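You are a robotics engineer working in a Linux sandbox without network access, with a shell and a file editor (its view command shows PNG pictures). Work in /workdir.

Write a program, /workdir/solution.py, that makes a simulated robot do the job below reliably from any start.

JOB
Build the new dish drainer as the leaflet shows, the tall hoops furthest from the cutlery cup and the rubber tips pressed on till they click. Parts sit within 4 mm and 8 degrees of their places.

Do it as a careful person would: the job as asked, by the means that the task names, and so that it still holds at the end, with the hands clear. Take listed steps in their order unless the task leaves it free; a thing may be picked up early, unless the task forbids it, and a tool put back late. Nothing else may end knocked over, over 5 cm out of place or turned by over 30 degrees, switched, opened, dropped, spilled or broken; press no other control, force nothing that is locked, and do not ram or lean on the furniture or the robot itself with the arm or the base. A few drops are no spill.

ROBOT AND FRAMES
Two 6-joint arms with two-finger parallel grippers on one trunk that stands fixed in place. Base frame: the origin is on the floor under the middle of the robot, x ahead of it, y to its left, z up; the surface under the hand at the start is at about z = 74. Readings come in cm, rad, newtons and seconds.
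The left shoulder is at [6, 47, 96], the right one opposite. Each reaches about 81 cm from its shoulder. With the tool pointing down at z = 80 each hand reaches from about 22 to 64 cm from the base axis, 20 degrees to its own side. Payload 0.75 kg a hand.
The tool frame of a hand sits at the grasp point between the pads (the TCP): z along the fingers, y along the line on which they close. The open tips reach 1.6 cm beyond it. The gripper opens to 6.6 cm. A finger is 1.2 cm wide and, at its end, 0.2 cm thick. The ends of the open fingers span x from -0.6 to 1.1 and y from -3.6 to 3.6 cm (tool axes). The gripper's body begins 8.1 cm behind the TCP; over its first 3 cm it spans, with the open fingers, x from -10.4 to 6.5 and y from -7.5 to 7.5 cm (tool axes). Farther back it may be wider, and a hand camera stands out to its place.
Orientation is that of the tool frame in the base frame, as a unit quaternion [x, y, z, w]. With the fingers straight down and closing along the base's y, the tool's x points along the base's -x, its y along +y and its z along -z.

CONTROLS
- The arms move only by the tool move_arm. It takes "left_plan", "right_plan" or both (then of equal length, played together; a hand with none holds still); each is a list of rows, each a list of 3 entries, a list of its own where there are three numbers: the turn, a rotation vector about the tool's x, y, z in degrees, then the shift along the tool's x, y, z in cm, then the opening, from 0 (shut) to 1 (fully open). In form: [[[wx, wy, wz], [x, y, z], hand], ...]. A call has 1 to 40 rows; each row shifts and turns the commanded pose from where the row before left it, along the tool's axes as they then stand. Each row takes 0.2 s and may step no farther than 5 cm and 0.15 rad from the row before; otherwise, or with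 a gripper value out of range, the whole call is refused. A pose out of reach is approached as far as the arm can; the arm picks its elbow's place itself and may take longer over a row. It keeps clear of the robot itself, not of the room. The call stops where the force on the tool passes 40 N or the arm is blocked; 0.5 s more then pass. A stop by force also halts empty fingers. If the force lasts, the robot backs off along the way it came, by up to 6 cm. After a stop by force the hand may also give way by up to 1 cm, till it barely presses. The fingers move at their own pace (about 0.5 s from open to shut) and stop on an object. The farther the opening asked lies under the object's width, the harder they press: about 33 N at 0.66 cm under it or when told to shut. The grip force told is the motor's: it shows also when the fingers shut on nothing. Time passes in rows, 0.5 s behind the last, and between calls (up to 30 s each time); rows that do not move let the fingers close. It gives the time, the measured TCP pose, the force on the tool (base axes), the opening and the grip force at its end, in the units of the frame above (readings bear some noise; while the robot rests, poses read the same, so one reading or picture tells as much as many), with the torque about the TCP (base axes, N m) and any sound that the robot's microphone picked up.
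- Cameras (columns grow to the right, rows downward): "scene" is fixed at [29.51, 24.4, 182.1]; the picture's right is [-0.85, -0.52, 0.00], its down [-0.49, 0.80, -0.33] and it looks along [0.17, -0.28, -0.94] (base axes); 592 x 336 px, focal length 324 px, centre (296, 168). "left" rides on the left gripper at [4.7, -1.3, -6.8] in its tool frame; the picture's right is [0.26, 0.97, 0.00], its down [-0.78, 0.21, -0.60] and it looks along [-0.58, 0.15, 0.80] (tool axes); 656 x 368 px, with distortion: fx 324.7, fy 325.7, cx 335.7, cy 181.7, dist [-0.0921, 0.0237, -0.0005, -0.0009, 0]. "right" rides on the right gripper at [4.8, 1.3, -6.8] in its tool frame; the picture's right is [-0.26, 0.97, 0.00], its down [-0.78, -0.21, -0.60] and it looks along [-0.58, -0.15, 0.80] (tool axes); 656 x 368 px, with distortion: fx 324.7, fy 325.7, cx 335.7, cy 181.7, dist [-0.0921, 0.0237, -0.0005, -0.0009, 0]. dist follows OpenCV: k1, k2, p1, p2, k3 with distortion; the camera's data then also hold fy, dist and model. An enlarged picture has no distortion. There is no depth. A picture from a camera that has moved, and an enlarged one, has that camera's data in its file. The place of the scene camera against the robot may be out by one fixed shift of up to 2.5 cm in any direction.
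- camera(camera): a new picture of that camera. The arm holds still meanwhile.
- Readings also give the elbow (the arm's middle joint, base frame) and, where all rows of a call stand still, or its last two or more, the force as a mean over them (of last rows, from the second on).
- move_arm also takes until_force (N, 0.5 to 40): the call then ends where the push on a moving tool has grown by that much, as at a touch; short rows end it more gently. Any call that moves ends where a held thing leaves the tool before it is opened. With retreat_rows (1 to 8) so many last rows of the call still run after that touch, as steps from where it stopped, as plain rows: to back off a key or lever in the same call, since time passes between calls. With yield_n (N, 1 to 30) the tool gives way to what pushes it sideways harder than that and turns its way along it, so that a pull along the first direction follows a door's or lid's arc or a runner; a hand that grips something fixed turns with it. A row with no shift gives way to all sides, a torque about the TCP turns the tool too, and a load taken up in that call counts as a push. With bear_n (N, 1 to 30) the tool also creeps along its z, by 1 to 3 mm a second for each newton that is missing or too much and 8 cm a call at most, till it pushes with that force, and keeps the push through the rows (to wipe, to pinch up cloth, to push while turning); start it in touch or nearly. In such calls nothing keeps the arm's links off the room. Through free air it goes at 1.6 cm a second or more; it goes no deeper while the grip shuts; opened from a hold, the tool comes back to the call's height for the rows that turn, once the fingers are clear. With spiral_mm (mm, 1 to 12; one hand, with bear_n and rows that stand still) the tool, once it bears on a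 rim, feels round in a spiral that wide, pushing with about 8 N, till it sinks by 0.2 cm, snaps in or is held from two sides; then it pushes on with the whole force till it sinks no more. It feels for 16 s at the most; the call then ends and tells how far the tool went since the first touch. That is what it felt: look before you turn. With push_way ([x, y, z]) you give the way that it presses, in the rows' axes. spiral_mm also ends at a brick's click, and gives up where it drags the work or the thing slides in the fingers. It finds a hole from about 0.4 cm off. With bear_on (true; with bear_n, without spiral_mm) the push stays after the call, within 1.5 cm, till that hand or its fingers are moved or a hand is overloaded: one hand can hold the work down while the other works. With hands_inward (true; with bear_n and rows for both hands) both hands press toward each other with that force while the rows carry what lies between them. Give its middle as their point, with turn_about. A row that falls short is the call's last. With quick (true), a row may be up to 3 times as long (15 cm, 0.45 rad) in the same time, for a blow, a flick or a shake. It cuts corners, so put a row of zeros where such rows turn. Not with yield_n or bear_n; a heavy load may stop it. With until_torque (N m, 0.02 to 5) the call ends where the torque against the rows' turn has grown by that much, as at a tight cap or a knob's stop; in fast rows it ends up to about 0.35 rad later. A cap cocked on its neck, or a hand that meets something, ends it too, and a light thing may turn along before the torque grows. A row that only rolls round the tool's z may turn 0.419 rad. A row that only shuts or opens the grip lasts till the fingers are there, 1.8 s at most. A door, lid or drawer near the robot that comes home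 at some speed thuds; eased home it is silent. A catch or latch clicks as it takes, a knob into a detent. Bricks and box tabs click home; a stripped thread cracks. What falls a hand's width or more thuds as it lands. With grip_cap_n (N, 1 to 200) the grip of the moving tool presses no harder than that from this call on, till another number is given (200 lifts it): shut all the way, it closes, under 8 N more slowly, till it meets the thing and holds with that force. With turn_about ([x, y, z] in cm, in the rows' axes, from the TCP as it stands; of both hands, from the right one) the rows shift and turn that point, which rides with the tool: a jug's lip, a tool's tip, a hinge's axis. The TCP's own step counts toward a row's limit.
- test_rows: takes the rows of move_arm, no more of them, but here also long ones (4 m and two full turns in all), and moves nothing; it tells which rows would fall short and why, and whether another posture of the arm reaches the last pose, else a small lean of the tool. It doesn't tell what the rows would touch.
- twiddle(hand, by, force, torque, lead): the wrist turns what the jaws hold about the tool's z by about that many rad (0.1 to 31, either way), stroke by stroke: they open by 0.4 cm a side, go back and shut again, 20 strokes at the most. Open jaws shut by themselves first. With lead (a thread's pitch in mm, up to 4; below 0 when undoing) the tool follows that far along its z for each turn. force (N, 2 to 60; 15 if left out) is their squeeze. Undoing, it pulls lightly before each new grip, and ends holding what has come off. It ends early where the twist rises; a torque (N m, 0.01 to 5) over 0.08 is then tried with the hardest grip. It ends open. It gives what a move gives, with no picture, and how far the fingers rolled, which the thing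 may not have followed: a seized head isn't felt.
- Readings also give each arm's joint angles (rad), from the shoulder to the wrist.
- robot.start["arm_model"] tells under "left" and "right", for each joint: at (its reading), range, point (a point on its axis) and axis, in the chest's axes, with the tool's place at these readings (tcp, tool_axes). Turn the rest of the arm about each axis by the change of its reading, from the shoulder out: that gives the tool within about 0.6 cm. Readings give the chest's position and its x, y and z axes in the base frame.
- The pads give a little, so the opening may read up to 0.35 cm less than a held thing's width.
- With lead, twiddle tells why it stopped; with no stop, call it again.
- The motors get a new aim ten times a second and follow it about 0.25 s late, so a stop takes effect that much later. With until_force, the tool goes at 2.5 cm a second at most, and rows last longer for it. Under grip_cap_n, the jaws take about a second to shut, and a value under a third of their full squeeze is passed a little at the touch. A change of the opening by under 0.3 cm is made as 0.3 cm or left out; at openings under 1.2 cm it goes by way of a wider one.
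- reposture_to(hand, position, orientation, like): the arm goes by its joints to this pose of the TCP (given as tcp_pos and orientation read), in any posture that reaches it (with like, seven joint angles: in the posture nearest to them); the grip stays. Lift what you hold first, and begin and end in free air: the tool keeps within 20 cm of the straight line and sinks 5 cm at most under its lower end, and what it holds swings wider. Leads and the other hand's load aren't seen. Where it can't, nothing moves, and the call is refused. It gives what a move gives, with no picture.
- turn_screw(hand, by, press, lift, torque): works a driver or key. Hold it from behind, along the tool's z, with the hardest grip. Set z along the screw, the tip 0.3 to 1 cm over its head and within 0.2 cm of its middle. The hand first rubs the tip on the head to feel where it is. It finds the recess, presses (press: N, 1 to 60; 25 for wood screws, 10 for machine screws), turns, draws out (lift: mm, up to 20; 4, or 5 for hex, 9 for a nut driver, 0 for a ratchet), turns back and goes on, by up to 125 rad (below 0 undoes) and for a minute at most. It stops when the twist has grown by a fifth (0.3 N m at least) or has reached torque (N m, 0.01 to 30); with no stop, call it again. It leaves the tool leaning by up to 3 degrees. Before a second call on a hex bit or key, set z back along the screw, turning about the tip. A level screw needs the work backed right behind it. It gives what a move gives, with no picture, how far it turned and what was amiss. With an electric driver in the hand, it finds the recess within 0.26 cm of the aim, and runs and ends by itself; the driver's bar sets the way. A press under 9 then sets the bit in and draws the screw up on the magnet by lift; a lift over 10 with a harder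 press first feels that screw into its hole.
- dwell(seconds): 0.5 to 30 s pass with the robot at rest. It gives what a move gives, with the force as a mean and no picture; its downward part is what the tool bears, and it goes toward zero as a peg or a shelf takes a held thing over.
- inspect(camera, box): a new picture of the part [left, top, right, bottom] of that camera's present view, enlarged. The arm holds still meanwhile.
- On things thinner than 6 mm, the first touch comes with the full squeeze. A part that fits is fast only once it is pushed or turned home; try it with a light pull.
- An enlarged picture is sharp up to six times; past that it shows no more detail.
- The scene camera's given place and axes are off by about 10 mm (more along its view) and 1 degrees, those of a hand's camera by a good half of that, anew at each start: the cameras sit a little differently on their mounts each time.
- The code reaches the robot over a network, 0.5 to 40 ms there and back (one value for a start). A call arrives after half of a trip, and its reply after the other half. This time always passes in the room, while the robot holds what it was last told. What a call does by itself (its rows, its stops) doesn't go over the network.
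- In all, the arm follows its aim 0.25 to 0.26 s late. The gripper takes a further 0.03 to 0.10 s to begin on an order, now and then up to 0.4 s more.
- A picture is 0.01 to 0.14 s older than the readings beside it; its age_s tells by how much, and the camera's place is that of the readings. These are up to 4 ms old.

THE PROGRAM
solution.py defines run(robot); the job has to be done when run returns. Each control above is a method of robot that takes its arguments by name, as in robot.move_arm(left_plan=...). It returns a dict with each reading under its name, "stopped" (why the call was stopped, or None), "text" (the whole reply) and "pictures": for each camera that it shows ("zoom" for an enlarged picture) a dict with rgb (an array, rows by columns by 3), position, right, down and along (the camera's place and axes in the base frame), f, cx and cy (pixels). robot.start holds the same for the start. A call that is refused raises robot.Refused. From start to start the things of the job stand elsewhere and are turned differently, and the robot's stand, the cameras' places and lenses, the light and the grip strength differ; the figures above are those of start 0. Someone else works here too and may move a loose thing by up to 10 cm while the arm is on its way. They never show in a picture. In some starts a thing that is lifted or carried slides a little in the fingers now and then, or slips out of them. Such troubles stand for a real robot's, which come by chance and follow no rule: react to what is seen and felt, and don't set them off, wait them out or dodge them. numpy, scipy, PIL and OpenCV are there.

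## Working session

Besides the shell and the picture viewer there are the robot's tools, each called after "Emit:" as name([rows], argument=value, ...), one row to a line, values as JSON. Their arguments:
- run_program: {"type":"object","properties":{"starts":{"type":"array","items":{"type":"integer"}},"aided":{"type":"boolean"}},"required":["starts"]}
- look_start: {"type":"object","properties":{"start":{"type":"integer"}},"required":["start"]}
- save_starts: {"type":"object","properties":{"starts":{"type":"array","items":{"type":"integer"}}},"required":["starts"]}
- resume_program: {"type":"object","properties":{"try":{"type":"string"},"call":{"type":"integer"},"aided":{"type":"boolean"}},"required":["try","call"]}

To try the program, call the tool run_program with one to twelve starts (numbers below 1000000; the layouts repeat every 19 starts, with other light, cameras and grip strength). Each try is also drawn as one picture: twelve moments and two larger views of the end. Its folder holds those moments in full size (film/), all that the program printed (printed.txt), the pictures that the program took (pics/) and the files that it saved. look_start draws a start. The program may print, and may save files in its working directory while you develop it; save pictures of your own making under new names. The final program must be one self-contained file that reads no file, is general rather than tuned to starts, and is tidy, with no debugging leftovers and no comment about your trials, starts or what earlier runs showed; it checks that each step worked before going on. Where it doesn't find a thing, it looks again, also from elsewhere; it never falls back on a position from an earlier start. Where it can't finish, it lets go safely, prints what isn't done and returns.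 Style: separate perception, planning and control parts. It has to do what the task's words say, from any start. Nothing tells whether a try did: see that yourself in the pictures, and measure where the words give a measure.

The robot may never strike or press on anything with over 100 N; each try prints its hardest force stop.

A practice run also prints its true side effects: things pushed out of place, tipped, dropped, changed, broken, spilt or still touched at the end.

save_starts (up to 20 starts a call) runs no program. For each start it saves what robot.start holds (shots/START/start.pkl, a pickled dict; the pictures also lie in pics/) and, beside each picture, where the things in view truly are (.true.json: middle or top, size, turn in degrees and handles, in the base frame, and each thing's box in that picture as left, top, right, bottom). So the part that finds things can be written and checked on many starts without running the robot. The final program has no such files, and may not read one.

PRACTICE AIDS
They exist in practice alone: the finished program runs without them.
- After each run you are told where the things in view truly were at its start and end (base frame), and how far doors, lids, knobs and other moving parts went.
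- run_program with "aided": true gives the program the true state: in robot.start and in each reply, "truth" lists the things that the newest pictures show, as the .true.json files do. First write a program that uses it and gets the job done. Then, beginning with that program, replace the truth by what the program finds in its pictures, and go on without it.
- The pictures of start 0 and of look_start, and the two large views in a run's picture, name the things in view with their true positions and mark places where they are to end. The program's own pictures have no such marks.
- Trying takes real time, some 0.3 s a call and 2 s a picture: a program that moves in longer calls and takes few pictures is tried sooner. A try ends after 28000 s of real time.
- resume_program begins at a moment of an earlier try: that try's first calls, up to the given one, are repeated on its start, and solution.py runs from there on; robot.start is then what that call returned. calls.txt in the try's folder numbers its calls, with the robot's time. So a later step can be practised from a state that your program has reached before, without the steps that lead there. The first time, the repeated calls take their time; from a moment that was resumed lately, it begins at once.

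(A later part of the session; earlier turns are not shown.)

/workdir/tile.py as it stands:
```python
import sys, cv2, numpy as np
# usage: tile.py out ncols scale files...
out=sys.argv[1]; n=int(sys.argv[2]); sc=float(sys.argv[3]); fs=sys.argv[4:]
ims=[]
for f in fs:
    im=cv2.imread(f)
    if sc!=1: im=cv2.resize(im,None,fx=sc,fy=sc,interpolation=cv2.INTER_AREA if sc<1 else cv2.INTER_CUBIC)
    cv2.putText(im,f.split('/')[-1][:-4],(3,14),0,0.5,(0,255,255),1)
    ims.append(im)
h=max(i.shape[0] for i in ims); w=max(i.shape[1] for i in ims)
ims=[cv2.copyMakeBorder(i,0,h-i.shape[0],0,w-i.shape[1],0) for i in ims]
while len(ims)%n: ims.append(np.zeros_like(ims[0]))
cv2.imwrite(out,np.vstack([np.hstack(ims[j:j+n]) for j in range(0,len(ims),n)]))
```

```bash
cd /workdir; mkdir -p dev; cat > dev/base.py <<'E'
import numpy as np, pickle, time, cv2
from scipy.spatial.transform import Rotation as Rot
np.set_printoptions(precision=3,suppress=True,linewidth=200)
def pose(R=None,p=None):
    T=np.eye(4)
    if R is not None: T[:3,:3]=R
    if p is not None: T[:3,3]=p
    return T
def inv(T):
    return pose(T[:3,:3].T,-T[:3,:3].T@T[:3,3])
def rot(v): return Rot.from_rotvec(v).as_matrix()
def rotvec(R): return Rot.from_matrix(R).as_rotvec()
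def unit(v): v=np.asarray(v,float); return v/np.linalg.norm(v)
def tool(z,y):
    z=unit(z); y=np.asarray(y,float); y=unit(y-z*(y@z)); return np.column_stack([np.cross(y,z),y,z])
DOWN=tool([0,0,-1],[0,1,0])
def cam_pose(p):
    R=np.column_stack([p['right'],p['down'],p['along']]); u,_,v=np.linalg.svd(R); return pose(u@v,p['position'])
class Log:
    def __init__(s,robot):
        s.robot=robot; s.last=robot.start; s.items=[]
        s.cmd={h:s.meas(h) for h in('left','right')}; s.grip={'left':1,'right':1}
    def meas(s,h): return pose(Rot.from_quat(s.last[h+'_orientation']).as_matrix(),s.last[h+'_tcp_pos'])
    def rows(s,h,T,step=4,turn=0.12,n=None):
        A=s.cmd[h]; w=rotvec(A[:3,:3].T@T[:3,:3]); d=T[:3,3]-A[:3,3]
        n=n or max(1,int(np.ceil(max(np.linalg.norm(d)/step,np.linalg.norm(w)/turn))))
        rows=[]
        for i in range(n):
            R=A[:3,:3]@rot(w*i/n)
            rows.append([np.degrees(w/n).tolist(),(R.T@d/n).tolist(),s.grip[h]])
        return rows
    def goto(s,h,T,step=4,turn=0.12,**kw):
        rows=s.rows(h,T,step,turn)
        for k in range(0,len(rows),40):
            s.last=s.robot.move_arm(**{h+'_plan':rows[k:k+40]},**kw)
        s.cmd[h]=T.copy(); s.show(h); return s.last
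    def show(s,h):
        M=s.meas(h); T=s.cmd[h]; r=s.last
        print(h,r['clock'],'cmd',T[:3,3],'err',M[:3,3]-T[:3,3],np.degrees(rotvec(M[:3,:3]@T[:3,:3].T)),'q',r[h+'_joint angles'],'F',r[h+'_contact_force'],r[h+'_opening'],r['stopped'] or '')
    def hand(s,h,g,**kw):
        s.grip[h]=g; s.last=s.robot.move_arm(**{h+'_plan':[[[0,0,0],[0,0,0],g]]},**kw); s.show(h)
    def pic(s,c,box=None,tag=''):
        r=s.robot.camera(camera=c) if box is None else s.robot.inspect(camera=c,box=list(box))
        p=r['pictures'][c if box is None else 'zoom']
        s.items.append(dict(cam=c,box=box,pic=p,tag=tag,read={k:v for k,v in s.last.items() if k not in('pictures','text')},cmd={h:v.copy() for h,v in s.cmd.items()}))
        return p
    def save(s): pickle.dump(s.items,open('items.pkl','wb'))
E
cat > solution.py <<'E'
import sys; sys.path.insert(0,'/workdir/dev')
from base import *
def run(robot):
    L=Log(robot)
    L.goto('right',pose(DOWN,[30,-25,104]))
    # over the deck
    for p,tilt in [((40,4,95),0),((38,-3,92),0),((36,8,86),0)]:
        L.goto('left',pose(DOWN,p)); L.pic('left',tag='deck')
    L.pic('left',(270,60,380,122)); 
    # flipped hand
    F=tool([0,0,-1],[0,-1,0])
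    L.goto('left',pose(DOWN,(38,15,100)))
    L.goto('left',pose(DOWN@rot([0,0,1.57]),(38,15,100)))
    L.goto('left',pose(F,(38,15,100)))
    L.pic('left')
    for p,tilt in [((50,6,98),45),((50,6,88),45),((46,-3,88),45)]:
        a=np.radians(tilt)
        L.goto('left',pose(tool([np.sin(a),0,-np.cos(a)],[0,-1,0]),p)); L.pic('left',tag='deck')
    L.pic('left',(270,60,380,122)); 
    L.hand('left',0.1); L.pic('left')
    L.goto('left',pose(tool([0,0,-1],[0,-1,0]),(32,8,95)))
    L.hand('left',0.1)
    # right hand looks at the left one
    L.goto('right',pose(tool([0,1,-0.75],[1,0,0]),(32,-14,100)))
    L.pic('right'); L.pic('scene')
    L.goto('left',pose(tool([0,0,-1],[1,0,0]),(32,8,95)))
    L.pic('right')
    L.hand('left',1); L.pic('right')
    L.save()
E
```

```text
(no output)
```

Emit:
run_program(starts=[5])

```text
start 5: the program ran to its end; ended at 30 s after 30 calls; force stops 0; side effects: none; picture: runs/005_start5/film.png
truly, at the start (base frame, cm): drainer deck middle [40.9, -3.0, 75.5], turned -91.0 degrees; tall plate hoop middle [50.0, 40.0, 79.3], turned -90.0 degrees; tall plate hoop middle [34.7, 31.3, 79.3], turned -90.0 degrees; tall plate hoop middle [50.1, 31.4, 79.3], turned -90.0 degrees; tall plate hoop middle [34.6, 39.9, 79.3], turned -90.0 degrees; low saucer hoop middle [50.0, 35.7, 77.6], turned -90.0 degrees; low saucer hoop middle [34.7, 27.0, 77.6], turned -90.0 degrees; low saucer hoop middle [50.1, 27.1, 77.6], turned -90.0 degrees; low saucer hoop middle [34.6, 35.6, 77.6], turned -90.0 degrees; beech drainer handle middle [50.1, 22.8, 77.4], turned -90.0 degrees; beech drainer handle middle [34.7, 22.7, 77.4], turned -90.0 degrees; beech glass post middle [52.2, -28.9, 80.4], turned -93.0 degrees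; beech glass post middle [51.9, -34.4, 80.4], turned -93.0 degrees; beech glass post middle [51.7, -39.9, 80.4], turned -93.0 degrees; black cutlery cup middle [39.8, -30.3, 78.4], turned -93.0 degrees; teal cutlery divider middle [44.7, -42.6, 79.3], turned -93.0 degrees
truly, at the end (base frame, cm): drainer deck middle [40.9, -3.0, 75.5], turned -91.0 degrees; tall plate hoop middle [50.0, 40.0, 79.3], turned -90.0 degrees; tall plate hoop middle [34.7, 31.3, 79.3], turned -90.0 degrees; tall plate hoop middle [50.1, 31.4, 79.3], turned -90.0 degrees; tall plate hoop middle [34.6, 39.9, 79.3], turned -90.0 degrees; low saucer hoop middle [50.0, 35.7, 77.6], turned -90.0 degrees; low saucer hoop middle [34.7, 27.0, 77.6], turned -90.0 degrees; low saucer hoop middle [50.1, 27.1, 77.6], turned -90.0 degrees; low saucer hoop middle [34.6, 35.6, 77.6], turned -90.0 degrees; beech drainer handle middle [50.1, 22.8, 77.4], turned -90.0 degrees; beech drainer handle middle [34.7, 22.7, 77.4], turned -90.0 degrees; beech glass post middle [52.2, -28.9, 80.4], turned -93.0 degrees; beech glass post middle [51.9, -34.4, 80.4], turned -93.0 degrees; beech glass post middle [51.7, -39.9, 80.4], turned -93.0 degrees; black cutlery cup middle [39.8, -30.3, 78.4], turned -93.0 degrees; teal cutlery divider middle [44.7, -42.6, 79.3], turned -93.0 degrees
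right 1.5 cmd [ 30. -25. 104.] err [ 0.01  0.24 -0.07] [ 0.344 -0.229  0.115] q [0.747, -0.106, 0.0, 1.761, 0.002, 1.48, 0.744] F [6.4, 6.9, 1.6] 6.59 
left 2.7 cmd [40.  4. 95.] err [-0.07 -0.15  0.19] [0.229 0.229 0.229] q [0.904, 0.761, 0.0, 0.757, 0.002, 1.628, 0.906] F [-11.3, 14.2, -5.1] 6.59 
left 3.8 cmd [38. -3. 92.] err [0.52 1.84 0.98] [ 0.115  0.115 -0.344] q [0.976, 1.073, 0.0, 0.23, 0.002, 1.84, 0.97] F [-2.6, 3.9, 1.1] 6.59 
left 5.4 cmd [36.  8. 86.] err [0.41 1.78 0.18] [0.688 0.688 0.229] q [0.885, 0.559, 0.0, 1.428, 0.002, 1.173, 0.887] F [8.2, -9.4, -3.2] 6.59 
left 6.8 cmd [ 38.  15. 100.] err [ 0.39  2.09 -0.03] [0.688 1.146 0.344] q [0.744, 0.305, 0.0, 1.361, 0.005, 1.497, 0.747] F [1.1, -1.2, -3.6] 6.59 
left 10.2 cmd [ 38.  15. 100.] err [0.53 1.99 0.21] [0.324 0.486 0.441] q [0.744, 0.3, 0.0, 1.36, 0.002, 1.491, -0.819] F [5.6, -3.7, -0.1] 6.59 
left 13.5 cmd [ 38.  15. 100.] err [0.47 2.05 0.26] [0.344 0.573 0.688] q [0.744, 0.3, 0.0, 1.36, 0.002, 1.494, -2.386] F [0.5, 0.1, -3.2] 6.59 
left 15.5 cmd [50.  6. 98.] err [0.31 2.35 0.67] [0.212 0.844 0.088] q [0.904, 0.513, 0.0, 1.267, -0.73, 0.969, -1.932] F [-6.9, 10.1, -0.6] 6.59 
left 16.7 cmd [50.  6. 88.] err [0.68 2.01 1.23] [-0.537 -0.134  0.398] q [0.906, 0.635, 0.0, 1.395, -0.904, 0.789, -1.667] F [1.9, 0.4, 3.5] 6.59 
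left 18.1 cmd [46. -3. 88.] err [0.51 1.91 0.64] [-0.194 -0.028  0.168] q [1.07, 0.834, 0.0, 1.038, -0.826, 1.007, -1.702] F [-8.1, 14.0, 1.1] 6.59 
left 19.3 cmd [46. -3. 88.] err [0.51 1.79 0.6 ] [-0.256  0.078  0.018] q [1.07, 0.838, 0.0, 1.037, -0.822, 1.004, -1.705] F [-3.6, 5.6, 0.0] 0.63 
left 21.3 cmd [32.  8. 95.] err [0.51 1.64 0.31] [ 0.344 -0.344  0.115] q [0.958, 0.375, 0.0, 1.41, -0.01, 1.358, -2.18] F [6.5, -11.1, 0.3] 0.63 
left 22.0 cmd [32.  8. 95.] err [0.4  1.67 0.29] [0.458 0.    0.115] q [0.958, 0.375, 0.0, 1.414, -0.005, 1.358, -2.182] F [7.1, -10.8, -1.0] 0.63 
right 25.5 cmd [ 32. -14. 100.] err [ 0.29 -0.1   0.1 ] [-0.254 -0.471  0.217] q [0.572, -0.04, 0.0, 2.1, 1.117, 0.841, 1.443] F [6.2, 2.1, 0.7] 6.59 
left 29.0 cmd [32.  8. 95.] err [0.33 1.79 0.28] [ 0.405  0.243 -0.648] q [0.956, 0.374, 0.0, 1.417, -0.002, 1.36, -0.627] F [3.0, -5.0, -1.0] 0.63 
left 30.2 cmd [32.  8. 95.] err [0.28 1.8  0.29] [ 0.405  0.243 -0.648] q [0.956, 0.372, 0.0, 1.417, 0.0, 1.361, -0.625] F [0.1, -0.4, -1.7] 6.59
```

```bash
cd /workdir; ls runs/005_start5/pics/*.png | tr '\n' ' '; python3 tile.py view/t.png 3 0.9 $(ls runs/005_start5/pics/*.png | sed -n 4,18p | grep -v scene)
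```

```text
runs/005_start5/pics/000_left.png runs/005_start5/pics/000_right.png runs/005_start5/pics/000_scene.png runs/005_start5/pics/003_left.png runs/005_start5/pics/005_left.png runs/005_start5/pics/008_left.png runs/005_start5/pics/009_zoom.png runs/005_start5/pics/014_left.png runs/005_start5/pics/016_left.png runs/005_start5/pics/018_left.png runs/005_start5/pics/020_left.png runs/005_start5/pics/021_zoom.png runs/005_start5/pics/024_left.png runs/005_start5/pics/029_right.png runs/005_start5/pics/030_scene.png runs/005_start5/pics/032_right.png runs/005_start5/pics/034_right.png 
```

View /workdir/view/t.png

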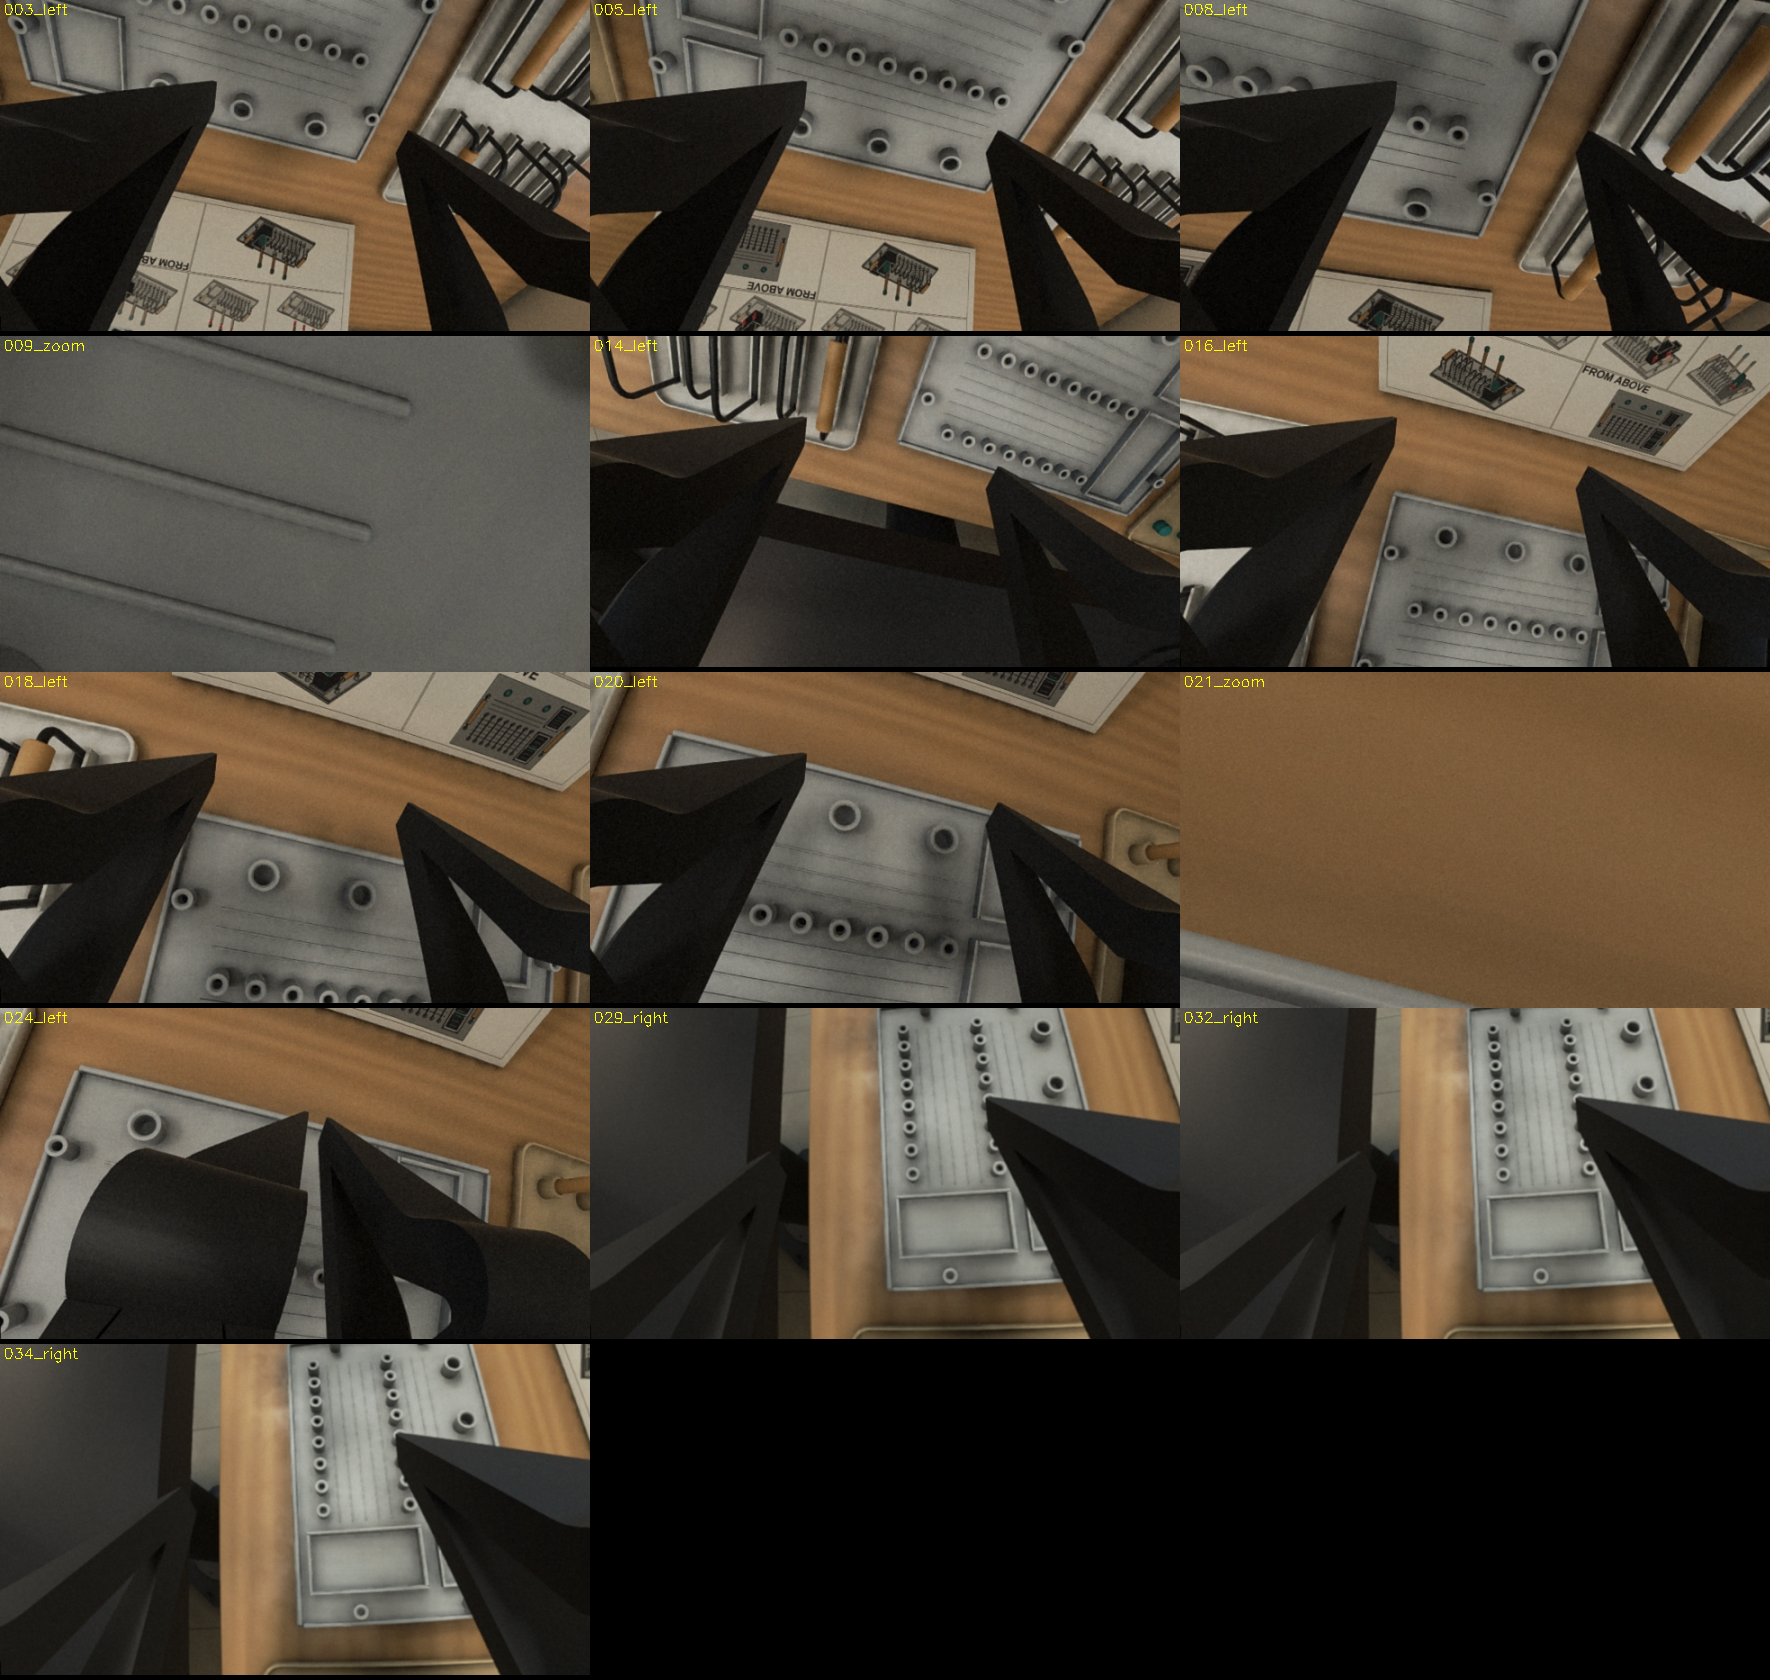

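```bash
cd /workdir; cat >> dev/base.py <<'E'
import json
def load(f):
    p=json.load(open(f[:-4]+'.json')); p['rgb']=cv2.imread(f)[:,:,::-1].copy(); return p
def project(p,X,T=None):
    T=cam_pose(p) if T is None else T
    c=(np.asarray(X,float)-T[:3,3])@T[:3,:3]
    x=c[...,0]/c[...,2]; y=c[...,1]/c[...,2]
    if p.get('dist') is not None:
        k1,k2,p1,p2,k3=p['dist']; r=x*x+y*y; s=1+k1*r+k2*r*r+k3*r**3
        x,y=x*s+2*p1*x*y+p2*(r+2*x*x), y*s+p1*(r+2*y*y)+2*p2*x*y
    return np.stack([p['f']*x+p['cx'],p.get('fy',p['f'])*y+p['cy']],-1)
E
cat > /tmp/a.py <<'E'
import sys; sys.path.insert(0,'/workdir/dev')
from base import *
p=load('runs/003_start1/pics/008_zoom.png')
a=np.radians(-87); ex=np.array([np.cos(a),np.sin(a),0]); ey=np.array([-np.sin(a),np.cos(a),0])
u,v=np.meshgrid(np.arange(-21,21,1/35),np.arange(15,-15,-1/35))
X=np.array([56.7,.9,76.7])+u[...,None]*ex+v[...,None]*ey
m=project(p,X).astype(np.float32)
im=cv2.remap(p['rgb'],m[...,0],m[...,1],cv2.INTER_CUBIC)
im=np.clip(im*1.6,0,255).astype(np.uint8)
for k in range(-20,21,2):
    cv2.putText(im,str(k),(int((k+21)*35)-8,12),0,.4,(255,0,0)); cv2.line(im,(int((k+21)*35),14),(int((k+21)*35),30),(255,0,0))
for k in range(-14,15,2):
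    cv2.putText(im,str(k),(0,int((15-k)*35)+4),0,.4,(255,0,0)); cv2.line(im,(25,int((15-k)*35)),(40,int((15-k)*35)),(255,0,0))
cv2.imwrite('view/t.png',im[:,:,::-1])
E
python3 /tmp/a.py
```

```text
(no output)
```

View /workdir/view/t.png

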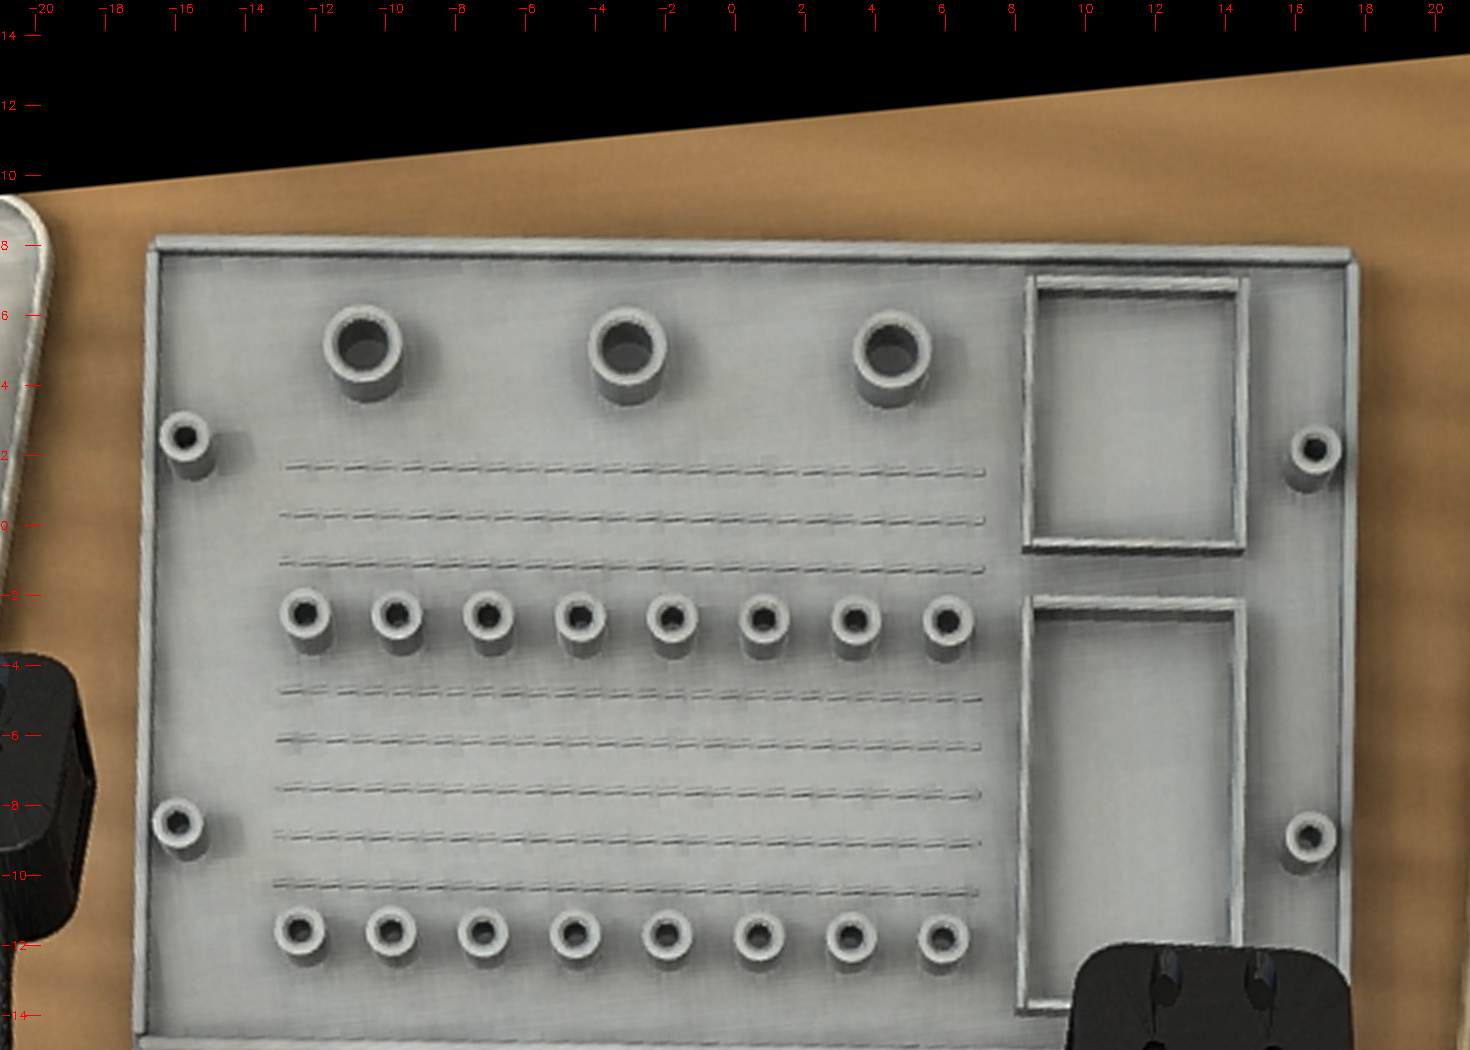

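```bash
cd /workdir; cat >> dev/base.py <<'E'
SIDE={'left':-1,'right':1}
L1,A1,L2,L3=np.hypot(30,6),np.arctan2(6,30),30.0,20.0
LIM=np.array([[-3.054,3.054],[-1.815,1.2217],[.21,3.106],[-3.054,3.054],[-1.83,2.199],[-3.054,3.054]])
def Rz(a): c,s=np.cos(a),np.sin(a); return np.array([[c,-s,0],[s,c,0],[0,0,1.]])
def Ry(a): c,s=np.cos(a),np.sin(a); return np.array([[c,0,s],[0,1.,0],[-s,0,c]])
def Rx(a): c,s=np.cos(a),np.sin(a); return np.array([[1.,0,0],[0,c,-s],[0,s,c]])
def shoulder(h): return np.array([6,-47*SIDE[h],96.])
def fk(h,q):
    s=SIDE[h]; B=Rz(s*q[0]); e=shoulder(h)+B@Ry(q[1]+A1)[:,2]*L1; F=B@Ry(q[1]+q[2]); w=e+F[:,2]*L2
    R=F@Rz(s*q[3])@Ry(q[4])@Rz(s*q[5]); return pose(R,w+R[:,2]*L3)
def ik(h,T):
    s=SIDE[h]; w=T[:3,3]-L3*T[:3,2]-shoulder(h); r=np.hypot(w[0],w[1]); d=np.hypot(r,w[2])
    c=(d*d-L1*L1-L2*L2)/(2*L1*L2)
    if abs(c)>1: return None
    b=np.arccos(c); up=np.arctan2(r,w[2])-np.arctan2(L2*np.sin(b),L1+L2*np.cos(b))
    az=np.arctan2(w[1],w[0]); M=(Rz(az)@Ry(up+b)).T@T[:3,:3]
    q=np.array([s*az,up-A1,b+A1,s*np.arctan2(M[1,2],M[0,2]),np.arccos(np.clip(M[2,2],-1,1)),s*np.arctan2(M[2,1],-M[2,0])])
    return q if np.all((q>LIM[:,0])&(q<LIM[:,1])) else None
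def mount(h):
    s=SIDE[h]; a=unit([-.58,-.15*s,.8]); r=unit([-.26*s,.97,0]); r=unit(r-a*(a@r))
    return pose(np.column_stack([r,np.cross(a,r),a]),[4.75,1.3*s,-6.8])
def look(h,target,dist,direction,up,px=(330,75)):
    """tool pose whose camera sees target at pixel px along direction; the tool's x points toward up"""
    M=mount(h); ray=M[:3,:3]@unit([(px[0]-335.7)/325,(px[1]-181.7)/325,1])
    A=tool(ray,np.cross(ray,[1,0,0])); B=tool(direction,np.cross(direction,up)); R=B@A.T
    return pose(R,np.asarray(target)-dist*unit(direction)-R@M[:3,3])
def jgoto(L,h,T):
    """by joints"""
    qa=ik(h,L.cmd[h]); qb=ik(h,T); assert qa is not None and qb is not None,(qa,qb)
    n=2
    while True:
        Ts=[fk(h,qa+(qb-qa)*i/n) for i in range(n+1)]
        D=[inv(a)@b for a,b in zip(Ts,Ts[1:])]
        if max(np.linalg.norm(d[:3,3]) for d in D)<4 and max(np.linalg.norm(rotvec(d[:3,:3])) for d in D)<.14: break
        n+=1
    rows=[[np.degrees(rotvec(d[:3,:3])).tolist(),d[:3,3].tolist(),L.grip[h]] for d in D]+[[[0,0,0],[0,0,0],L.grip[h]]]*3
    for k in range(0,len(rows),40): L.last=L.robot.move_arm(**{h+'_plan':rows[k:k+40]})
    L.cmd[h]=T.copy(); L.show(h)
def box_at(p,X,zoom):
    u,v=project(p,X); w,h=656/zoom/2,368/zoom/2
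    u=np.clip(u,w,656-w); v=np.clip(v,h,368-h); return [int(round(a)) for a in(u-w,v-h,u+w,v+h)]
E
cat > solution.py <<'E'
import sys; sys.path.insert(0,'/workdir/dev')
from base import *
def run(robot):
    L=Log(robot); rng=np.random.default_rng(1)
    deck=[t for t in robot.start['truth'] if t['name']=='drainer deck'][0]
    c=np.array(deck['centre'])
    park={'left':pose(DOWN,[30,30,108]),'right':pose(DOWN,[30,-30,108])}
    for h in park: jgoto(L,h,park[h])
    for h in park:
        k=0
        while k<30:
            tg=c+[rng.uniform(-6,3),rng.uniform(-8,8),1.5]
            az=rng.uniform(-1.7,1.7)+SIDE[h]*.8; tilt=rng.uniform(0,1.0)
            d=np.array([np.cos(az)*np.sin(tilt),np.sin(az)*np.sin(tilt),-np.cos(tilt)])
            a=rng.uniform(-np.pi,np.pi)
            T=look(h,tg,rng.uniform(22,38),d,[np.cos(a),np.sin(a),0.01])
            q=ik(h,T)
            if q is None or T[2,3]<90 or q[1]>1.1 or q[2]<.5 or q[4]<.35 or q[4]>2.0 or abs(q[5])>2.9 or T[0,3]>c[0]+5: continue
            if (T@[-10,0,-8,1])[2]<92: continue
            k+=1
            jgoto(L,h,T); L.pic(h,tag='deck')
            if k%2: L.pic(h,(200,0,460,146),tag='deckzoom')
        jgoto(L,h,park[h])
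    L.save()
E
```

```text
(no output)
```

Emit:
run_program(starts=[5,3], aided=true)

```text
start 5: the program ran to its end; ended at 333 s after 159 calls; force stops 0; side effects: none; picture: runs/006_start5/film.png
truly, at the start (base frame, cm): drainer deck middle [40.9, -3.0, 75.5], turned -91.0 degrees; tall plate hoop middle [50.0, 40.0, 79.3], turned -90.0 degrees; tall plate hoop middle [34.7, 31.3, 79.3], turned -90.0 degrees; tall plate hoop middle [50.1, 31.4, 79.3], turned -90.0 degrees; tall plate hoop middle [34.6, 39.9, 79.3], turned -90.0 degrees; low saucer hoop middle [50.0, 35.7, 77.6], turned -90.0 degrees; low saucer hoop middle [34.7, 27.0, 77.6], turned -90.0 degrees; low saucer hoop middle [50.1, 27.1, 77.6], turned -90.0 degrees; low saucer hoop middle [34.6, 35.6, 77.6], turned -90.0 degrees; beech drainer handle middle [50.1, 22.8, 77.4], turned -90.0 degrees; beech drainer handle middle [34.7, 22.7, 77.4], turned -90.0 degrees; beech glass post middle [52.2, -28.9, 80.4], turned -93.0 degrees; beech glass post middle [51.9, -34.4, 80.4], turned -93.0 degrees; beech glass post middle [51.7, -39.9, 80.4], turned -93.0 degrees; black cutlery cup middle [39.8, -30.3, 78.4], turned -93.0 degrees; teal cutlery divider middle [44.7, -42.6, 79.3], turned -93.0 degrees
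truly, at the end (base frame, cm): drainer deck middle [40.9, -3.0, 75.5], turned -91.0 degrees; tall plate hoop middle [50.0, 40.0, 79.3], turned -90.0 degrees; tall plate hoop middle [34.7, 31.3, 79.3], turned -90.0 degrees; tall plate hoop middle [50.1, 31.4, 79.3], turned -90.0 degrees; tall plate hoop middle [34.6, 39.9, 79.3], turned -90.0 degrees; low saucer hoop middle [50.0, 35.7, 77.6], turned -90.0 degrees; low saucer hoop middle [34.7, 27.0, 77.6], turned -90.0 degrees; low saucer hoop middle [50.1, 27.1, 77.6], turned -90.0 degrees; low saucer hoop middle [34.6, 35.6, 77.6], turned -90.0 degrees; beech drainer handle middle [50.1, 22.8, 77.4], turned -90.0 degrees; beech drainer handle middle [34.7, 22.7, 77.4], turned -90.0 degrees; beech glass post middle [52.2, -28.9, 80.4], turned -93.0 degrees; beech glass post middle [51.9, -34.4, 80.4], turned -93.0 degrees; beech glass post middle [51.7, -39.9, 80.4], turned -93.0 degrees; black cutlery cup middle [39.8, -30.3, 78.4], turned -93.0 degrees; teal cutlery divider middle [44.7, -42.6, 79.3], turned -93.0 degrees
6.59 
right 264.1 cmd [ 37.449 -12.403  98.587] err [-0.029  0.113 -0.537] [-0.448  0.302 -0.197] q [0.74, 0.367, 0.0, 1.351, 0.229, 1.396, -0.028] F [8.0, 9.2, 1.0] 6.59 
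right 268.2 cmd [ 43.806  -3.565 102.697] err [-0.286  0.035  0.093] [ 0.121 -0.028  0.55 ] q [0.712, 0.696, 0.0, 0.695, 0.435, 1.559, 1.888] F [-15.2, -12.2, -6.0] 6.59 
right 278.2 cmd [22.276 -8.147 96.448] err [ 0.124  0.017 -0.188] [-0.157 -0.568 -0.761] q [1.517, 0.096, 0.0, 2.049, -1.08, 0.944, -1.649] F [0.4, 9.3, -2.2] 6.59 
right 284.5 cmd [ 37.617 -19.056  95.99 ] err [-0.327 -0.064  0.2  ] [ 0.03  -0.07   0.567] q [0.393, 0.218, 0.0, 1.813, 0.822, 1.223, -0.777] F [-8.2, -2.6, -1.0] 6.59 
right 289.3 cmd [ 38.451 -14.218  95.232] err [ 0.119 -0.042 -0.262] [0.067 0.344 0.199] q [0.595, 0.175, 0.0, 1.854, 0.66, 0.81, 1.906] F [10.1, 5.3, -1.1] 6.59 
right 292.1 cmd [ 36.807  -6.306 104.937] err [ 0.043 -0.214  0.153] [ 0.017  0.474 -0.739] q [0.827, 0.431, 0.0, 1.023, 0.237, 1.538, 1.667] F [-9.5, -11.8, -5.4] 6.59 
right 295.1 cmd [ 42.171 -10.929 100.575] err [-0.121  0.049 -0.565] [-0.315  0.354  0.387] q [0.602, 0.29, 0.0, 1.508, 0.572, 1.037, 2.295] F [9.7, 7.5, 0.5] 6.59 
right 300.8 cmd [ 38.81  -25.     98.761] err [ 0.03   0.34  -0.221] [ 0.523  0.606 -0.071] q [0.33, 0.22, 0.0, 1.644, 0.557, 1.461, -0.899] F [8.3, 4.2, 0.3] 6.59 
right 304.8 cmd [38.377 -4.714 92.462] err [-0.037 -0.056  0.198] [ 0.08   0.205 -0.531] q [1.063, 0.642, 0.0, 1.11, -0.407, 1.384, -1.621] F [-7.3, -13.4, -1.6] 6.59 
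right 307.6 cmd [ 36.74   -3.864 102.801] err [-0.18   0.374 -0.621] [-0.741  0.287 -0.1  ] q [1.025, 0.379, 0.0, 1.223, -0.187, 1.211, -2.824] F [6.8, 14.1, 2.7] 6.59 
right 315.6 cmd [ 39.676  -8.611 105.553] err [-0.276  0.031  0.197] [-0.036 -0.186  0.66 ] q [0.663, 0.492, 0.0, 0.958, 0.508, 1.637, 1.237] F [-12.4, -9.4, -5.8] 6.59 
right 319.5 cmd [ 38.348 -12.551 100.994] err [ 0.172 -0.099 -0.324] [-0.222  0.488  0.014] q [0.78, 0.129, 0.0, 1.646, 0.096, 0.948, 2.826] F [9.6, 6.5, 1.7] 6.59 
right 326.5 cmd [ 31.072 -11.733 102.504] err [-0.002 -0.197  0.146] [ 0.116 -0.249 -0.639] q [1.037, 0.274, 0.0, 1.332, -0.188, 1.581, -0.723] F [-5.0, -10.6, -5.0] 6.59 
right 328.8 cmd [32.853  1.572 90.756] err [0.187 0.078 0.204] [-0.001 -0.196 -0.658] q [1.206, 0.998, 0.0, 0.513, -0.417, 1.791, -1.1] F [-7.0, -20.6, -2.2] 6.59 
right 333.4 cmd [ 30. -30. 108.] err [-0.03  0.1  -0.05] [0.229 0.    0.573] q [0.618, -0.215, 0.0, 1.74, 0.003, 1.614, 0.606] F [7.2, 4.9, 2.9] 6.59

start 3: the program ran to its end; ended at 284 s after 156 calls; force stops 0; side effects: none; picture: runs/006_start3/film.png
truly, at the start (base frame, cm): drainer deck middle [43.8, -4.6, 75.5], turned -95.0 degrees; tall plate hoop middle [46.8, 39.5, 79.3], turned -90.0 degrees; tall plate hoop middle [31.4, 30.9, 79.3], turned -90.0 degrees; tall plate hoop middle [46.8, 30.9, 79.3], turned -90.0 degrees; tall plate hoop middle [31.4, 39.5, 79.3], turned -90.0 degrees; low saucer hoop middle [46.8, 35.2, 77.6], turned -90.0 degrees; low saucer hoop middle [31.4, 26.6, 77.6], turned -90.0 degrees; low saucer hoop middle [46.8, 26.6, 77.6], turned -90.0 degrees; low saucer hoop middle [31.4, 35.2, 77.6], turned -90.0 degrees; beech drainer handle middle [46.8, 22.3, 77.4], turned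 -90.0 degrees; beech drainer handle middle [31.4, 22.3, 77.4], turned -90.0 degrees; beech glass post middle [52.1, -28.8, 80.4], turned -90.0 degrees; beech glass post middle [52.1, -34.3, 80.4], turned -90.0 degrees; beech glass post middle [52.1, -39.8, 80.4], turned -90.0 degrees; black cutlery cup middle [39.8, -30.8, 78.4], turned -90.0 degrees; teal cutlery divider middle [45.3, -42.8, 79.3], turned -90.0 degrees
truly, at the end (base frame, cm): drainer deck middle [43.8, -4.6, 75.5], turned -95.0 degrees; tall plate hoop middle [46.8, 39.5, 79.3], turned -90.0 degrees; tall plate hoop middle [31.4, 30.9, 79.3], turned -90.0 degrees; tall plate hoop middle [46.8, 30.9, 79.3], turned -90.0 degrees; tall plate hoop middle [31.4, 39.5, 79.3], turned -90.0 degrees; low saucer hoop middle [46.8, 35.2, 77.6], turned -90.0 degrees; low saucer hoop middle [46.8, 26.6, 77.6], turned -90.0 degrees; low saucer hoop middle [31.4, 35.2, 77.6], turned -90.0 degrees; beech drainer handle middle [46.8, 22.3, 77.4], turned -90.0 degrees; beech drainer handle middle [31.4, 22.3, 77.4], turned -90.0 degrees; beech glass post middle [52.1, -28.8, 80.4], turned -90.0 degrees; beech glass post middle [52.1, -34.3, 80.4], turned -90.0 degrees; beech glass post middle [52.1, -39.8, 80.4], turned -90.0 degrees; black cutlery cup middle [39.8, -30.8, 78.4], turned -90.0 degrees; teal cutlery divider middle [45.3, -42.8, 79.3], turned -90.0 degrees; black sponge dish middle [36.3, -42.8, 75.7], turned -90.0 degrees
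0.29, 0.983, -0.846] F [7.9, 6.8, -0.8] 6.6 
right 227.6 cmd [30.872  0.536 93.269] err [-0.062 -0.156  0.041] [-0.067  0.156 -0.23 ] q [1.339, 0.581, 0.0, 1.319, -0.784, 1.23, -1.306] F [-2.4, -12.7, -0.1] 6.6 
right 229.9 cmd [ 42.309  -9.491 104.414] err [ 0.191  0.091 -1.094] [-1.028  0.806 -0.239] q [0.88, 0.541, 0.0, 0.894, -0.211, 1.606, -2.018] F [4.7, 5.7, -0.9] 6.6 
right 233.5 cmd [34.276 -8.333 94.399] err [ 0.194 -0.167 -0.589] [-0.734  0.286 -0.13 ] q [0.972, 0.314, 0.0, 1.578, -0.108, 1.026, -0.368] F [6.9, 9.2, -1.7] 6.6 
right 237.6 cmd [46.763 -8.994 94.221] err [-0.043  0.034  0.179] [-0.17   0.066  0.505] q [0.63, 0.895, 0.0, 0.576, 0.353, 1.749, 0.988] F [-17.5, -12.2, -4.4] 6.6 
right 241.4 cmd [ 40.792 -16.059 105.606] err [ 0.278 -0.081 -0.556] [-0.676  0.832 -0.468] q [0.719, 0.482, 0.0, 0.918, 0.005, 1.843, -0.613] F [6.0, 3.9, -0.3] 6.6 
right 245.9 cmd [39.057 -3.305 95.362] err [0.163 0.105 0.418] [0.027 0.11  0.201] q [0.955, 0.611, 0.0, 1.018, -0.093, 1.367, 1.817] F [-3.2, -5.2, 2.5] 6.6 
right 251.3 cmd [ 41.899 -19.62   91.035] err [-0.099  0.27  -0.345] [0.026 0.678 0.201] q [0.428, 0.265, 0.0, 1.887, 0.771, 0.834, -1.593] F [8.9, 5.1, -3.2] 6.6 
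right 254.8 cmd [ 37.801 -25.573  96.134] err [ 0.069  0.283 -0.184] [0.263 0.554 0.584] q [0.253, 0.099, 0.0, 1.965, 0.792, 1.159, -0.136] F [8.2, 2.8, -1.3] 6.6 
right 258.9 cmd [37.403  3.163 93.222] err [ 0.017 -0.033  0.018] [-0.457 -0.006  0.336] q [1.086, 0.754, 0.0, 0.867, -0.23, 1.312, 2.669] F [-8.6, -16.1, -2.4] 6.6 
right 261.7 cmd [38.938 -2.04  91.976] err [ 0.052  0.08  -0.926] [-1.303  0.505 -0.137] q [0.88, 0.578, 0.0, 1.258, 0.192, 1.035, 1.489] F [9.3, 12.7, -1.2] 6.6 
right 268.9 cmd [ 29.915  -4.114 101.831] err [ 0.185  0.094 -0.731] [-0.732 -0.064 -0.537] q [1.358, 0.473, 0.0, 1.272, -0.812, 1.52, -1.557] F [2.0, 7.6, -2.4] 6.6 
right 275.1 cmd [ 43.473 -11.507  96.288] err [-0.053 -0.053  0.192] [-0.291 -0.047  0.41 ] q [0.606, 0.48, 0.0, 1.264, 0.417, 1.3, 0.6] F [-5.6, -3.7, -0.2] 6.6 
right 278.8 cmd [28.668 -6.119 95.158] err [0.092 0.049 0.462] [ 0.429 -0.364 -0.458] q [1.297, 0.522, 0.0, 1.288, -0.576, 1.557, 0.194] F [-0.5, -1.4, 1.8] 6.6 
right 281.1 cmd [ 35.114 -13.402  95.183] err [ 0.036  0.192 -0.513] [-0.774  0.137 -0.205] q [0.855, 0.286, 0.0, 1.573, 0.007, 1.199, -0.44] F [7.6, 9.9, -0.3] 6.6 
right 284.3 cmd [ 30. -30. 108.] err [-0.02  0.21  0.09] [0.229 0.    0.688] q [0.62, -0.211, 0.0, 1.733, 0.003, 1.62, 0.607] F [7.2, 4.4, 3.6] 6.6
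```

```bash
cd /workdir; stat -c '%y %n' runs/006_start5/solution.py runs/006_start5/items.pkl runs/006_start3/solution.py runs/006_start3/items.pkl; df -h /workdir | tail -1; python3 tile.py view/t.png 3 0.8 $(ls runs/006_start5/pics/*.png | sed -n 4,12p)
```

```text
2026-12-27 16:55:46.164498093 +0000 runs/006_start5/solution.py
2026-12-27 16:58:09.298047771 +0000 runs/006_start5/items.pkl
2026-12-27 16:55:45.999341365 +0000 runs/006_start3/solution.py
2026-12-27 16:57:54.878047162 +0000 runs/006_start3/items.pkl
/dev/vda        252G  1.7G   80G   2% /
```

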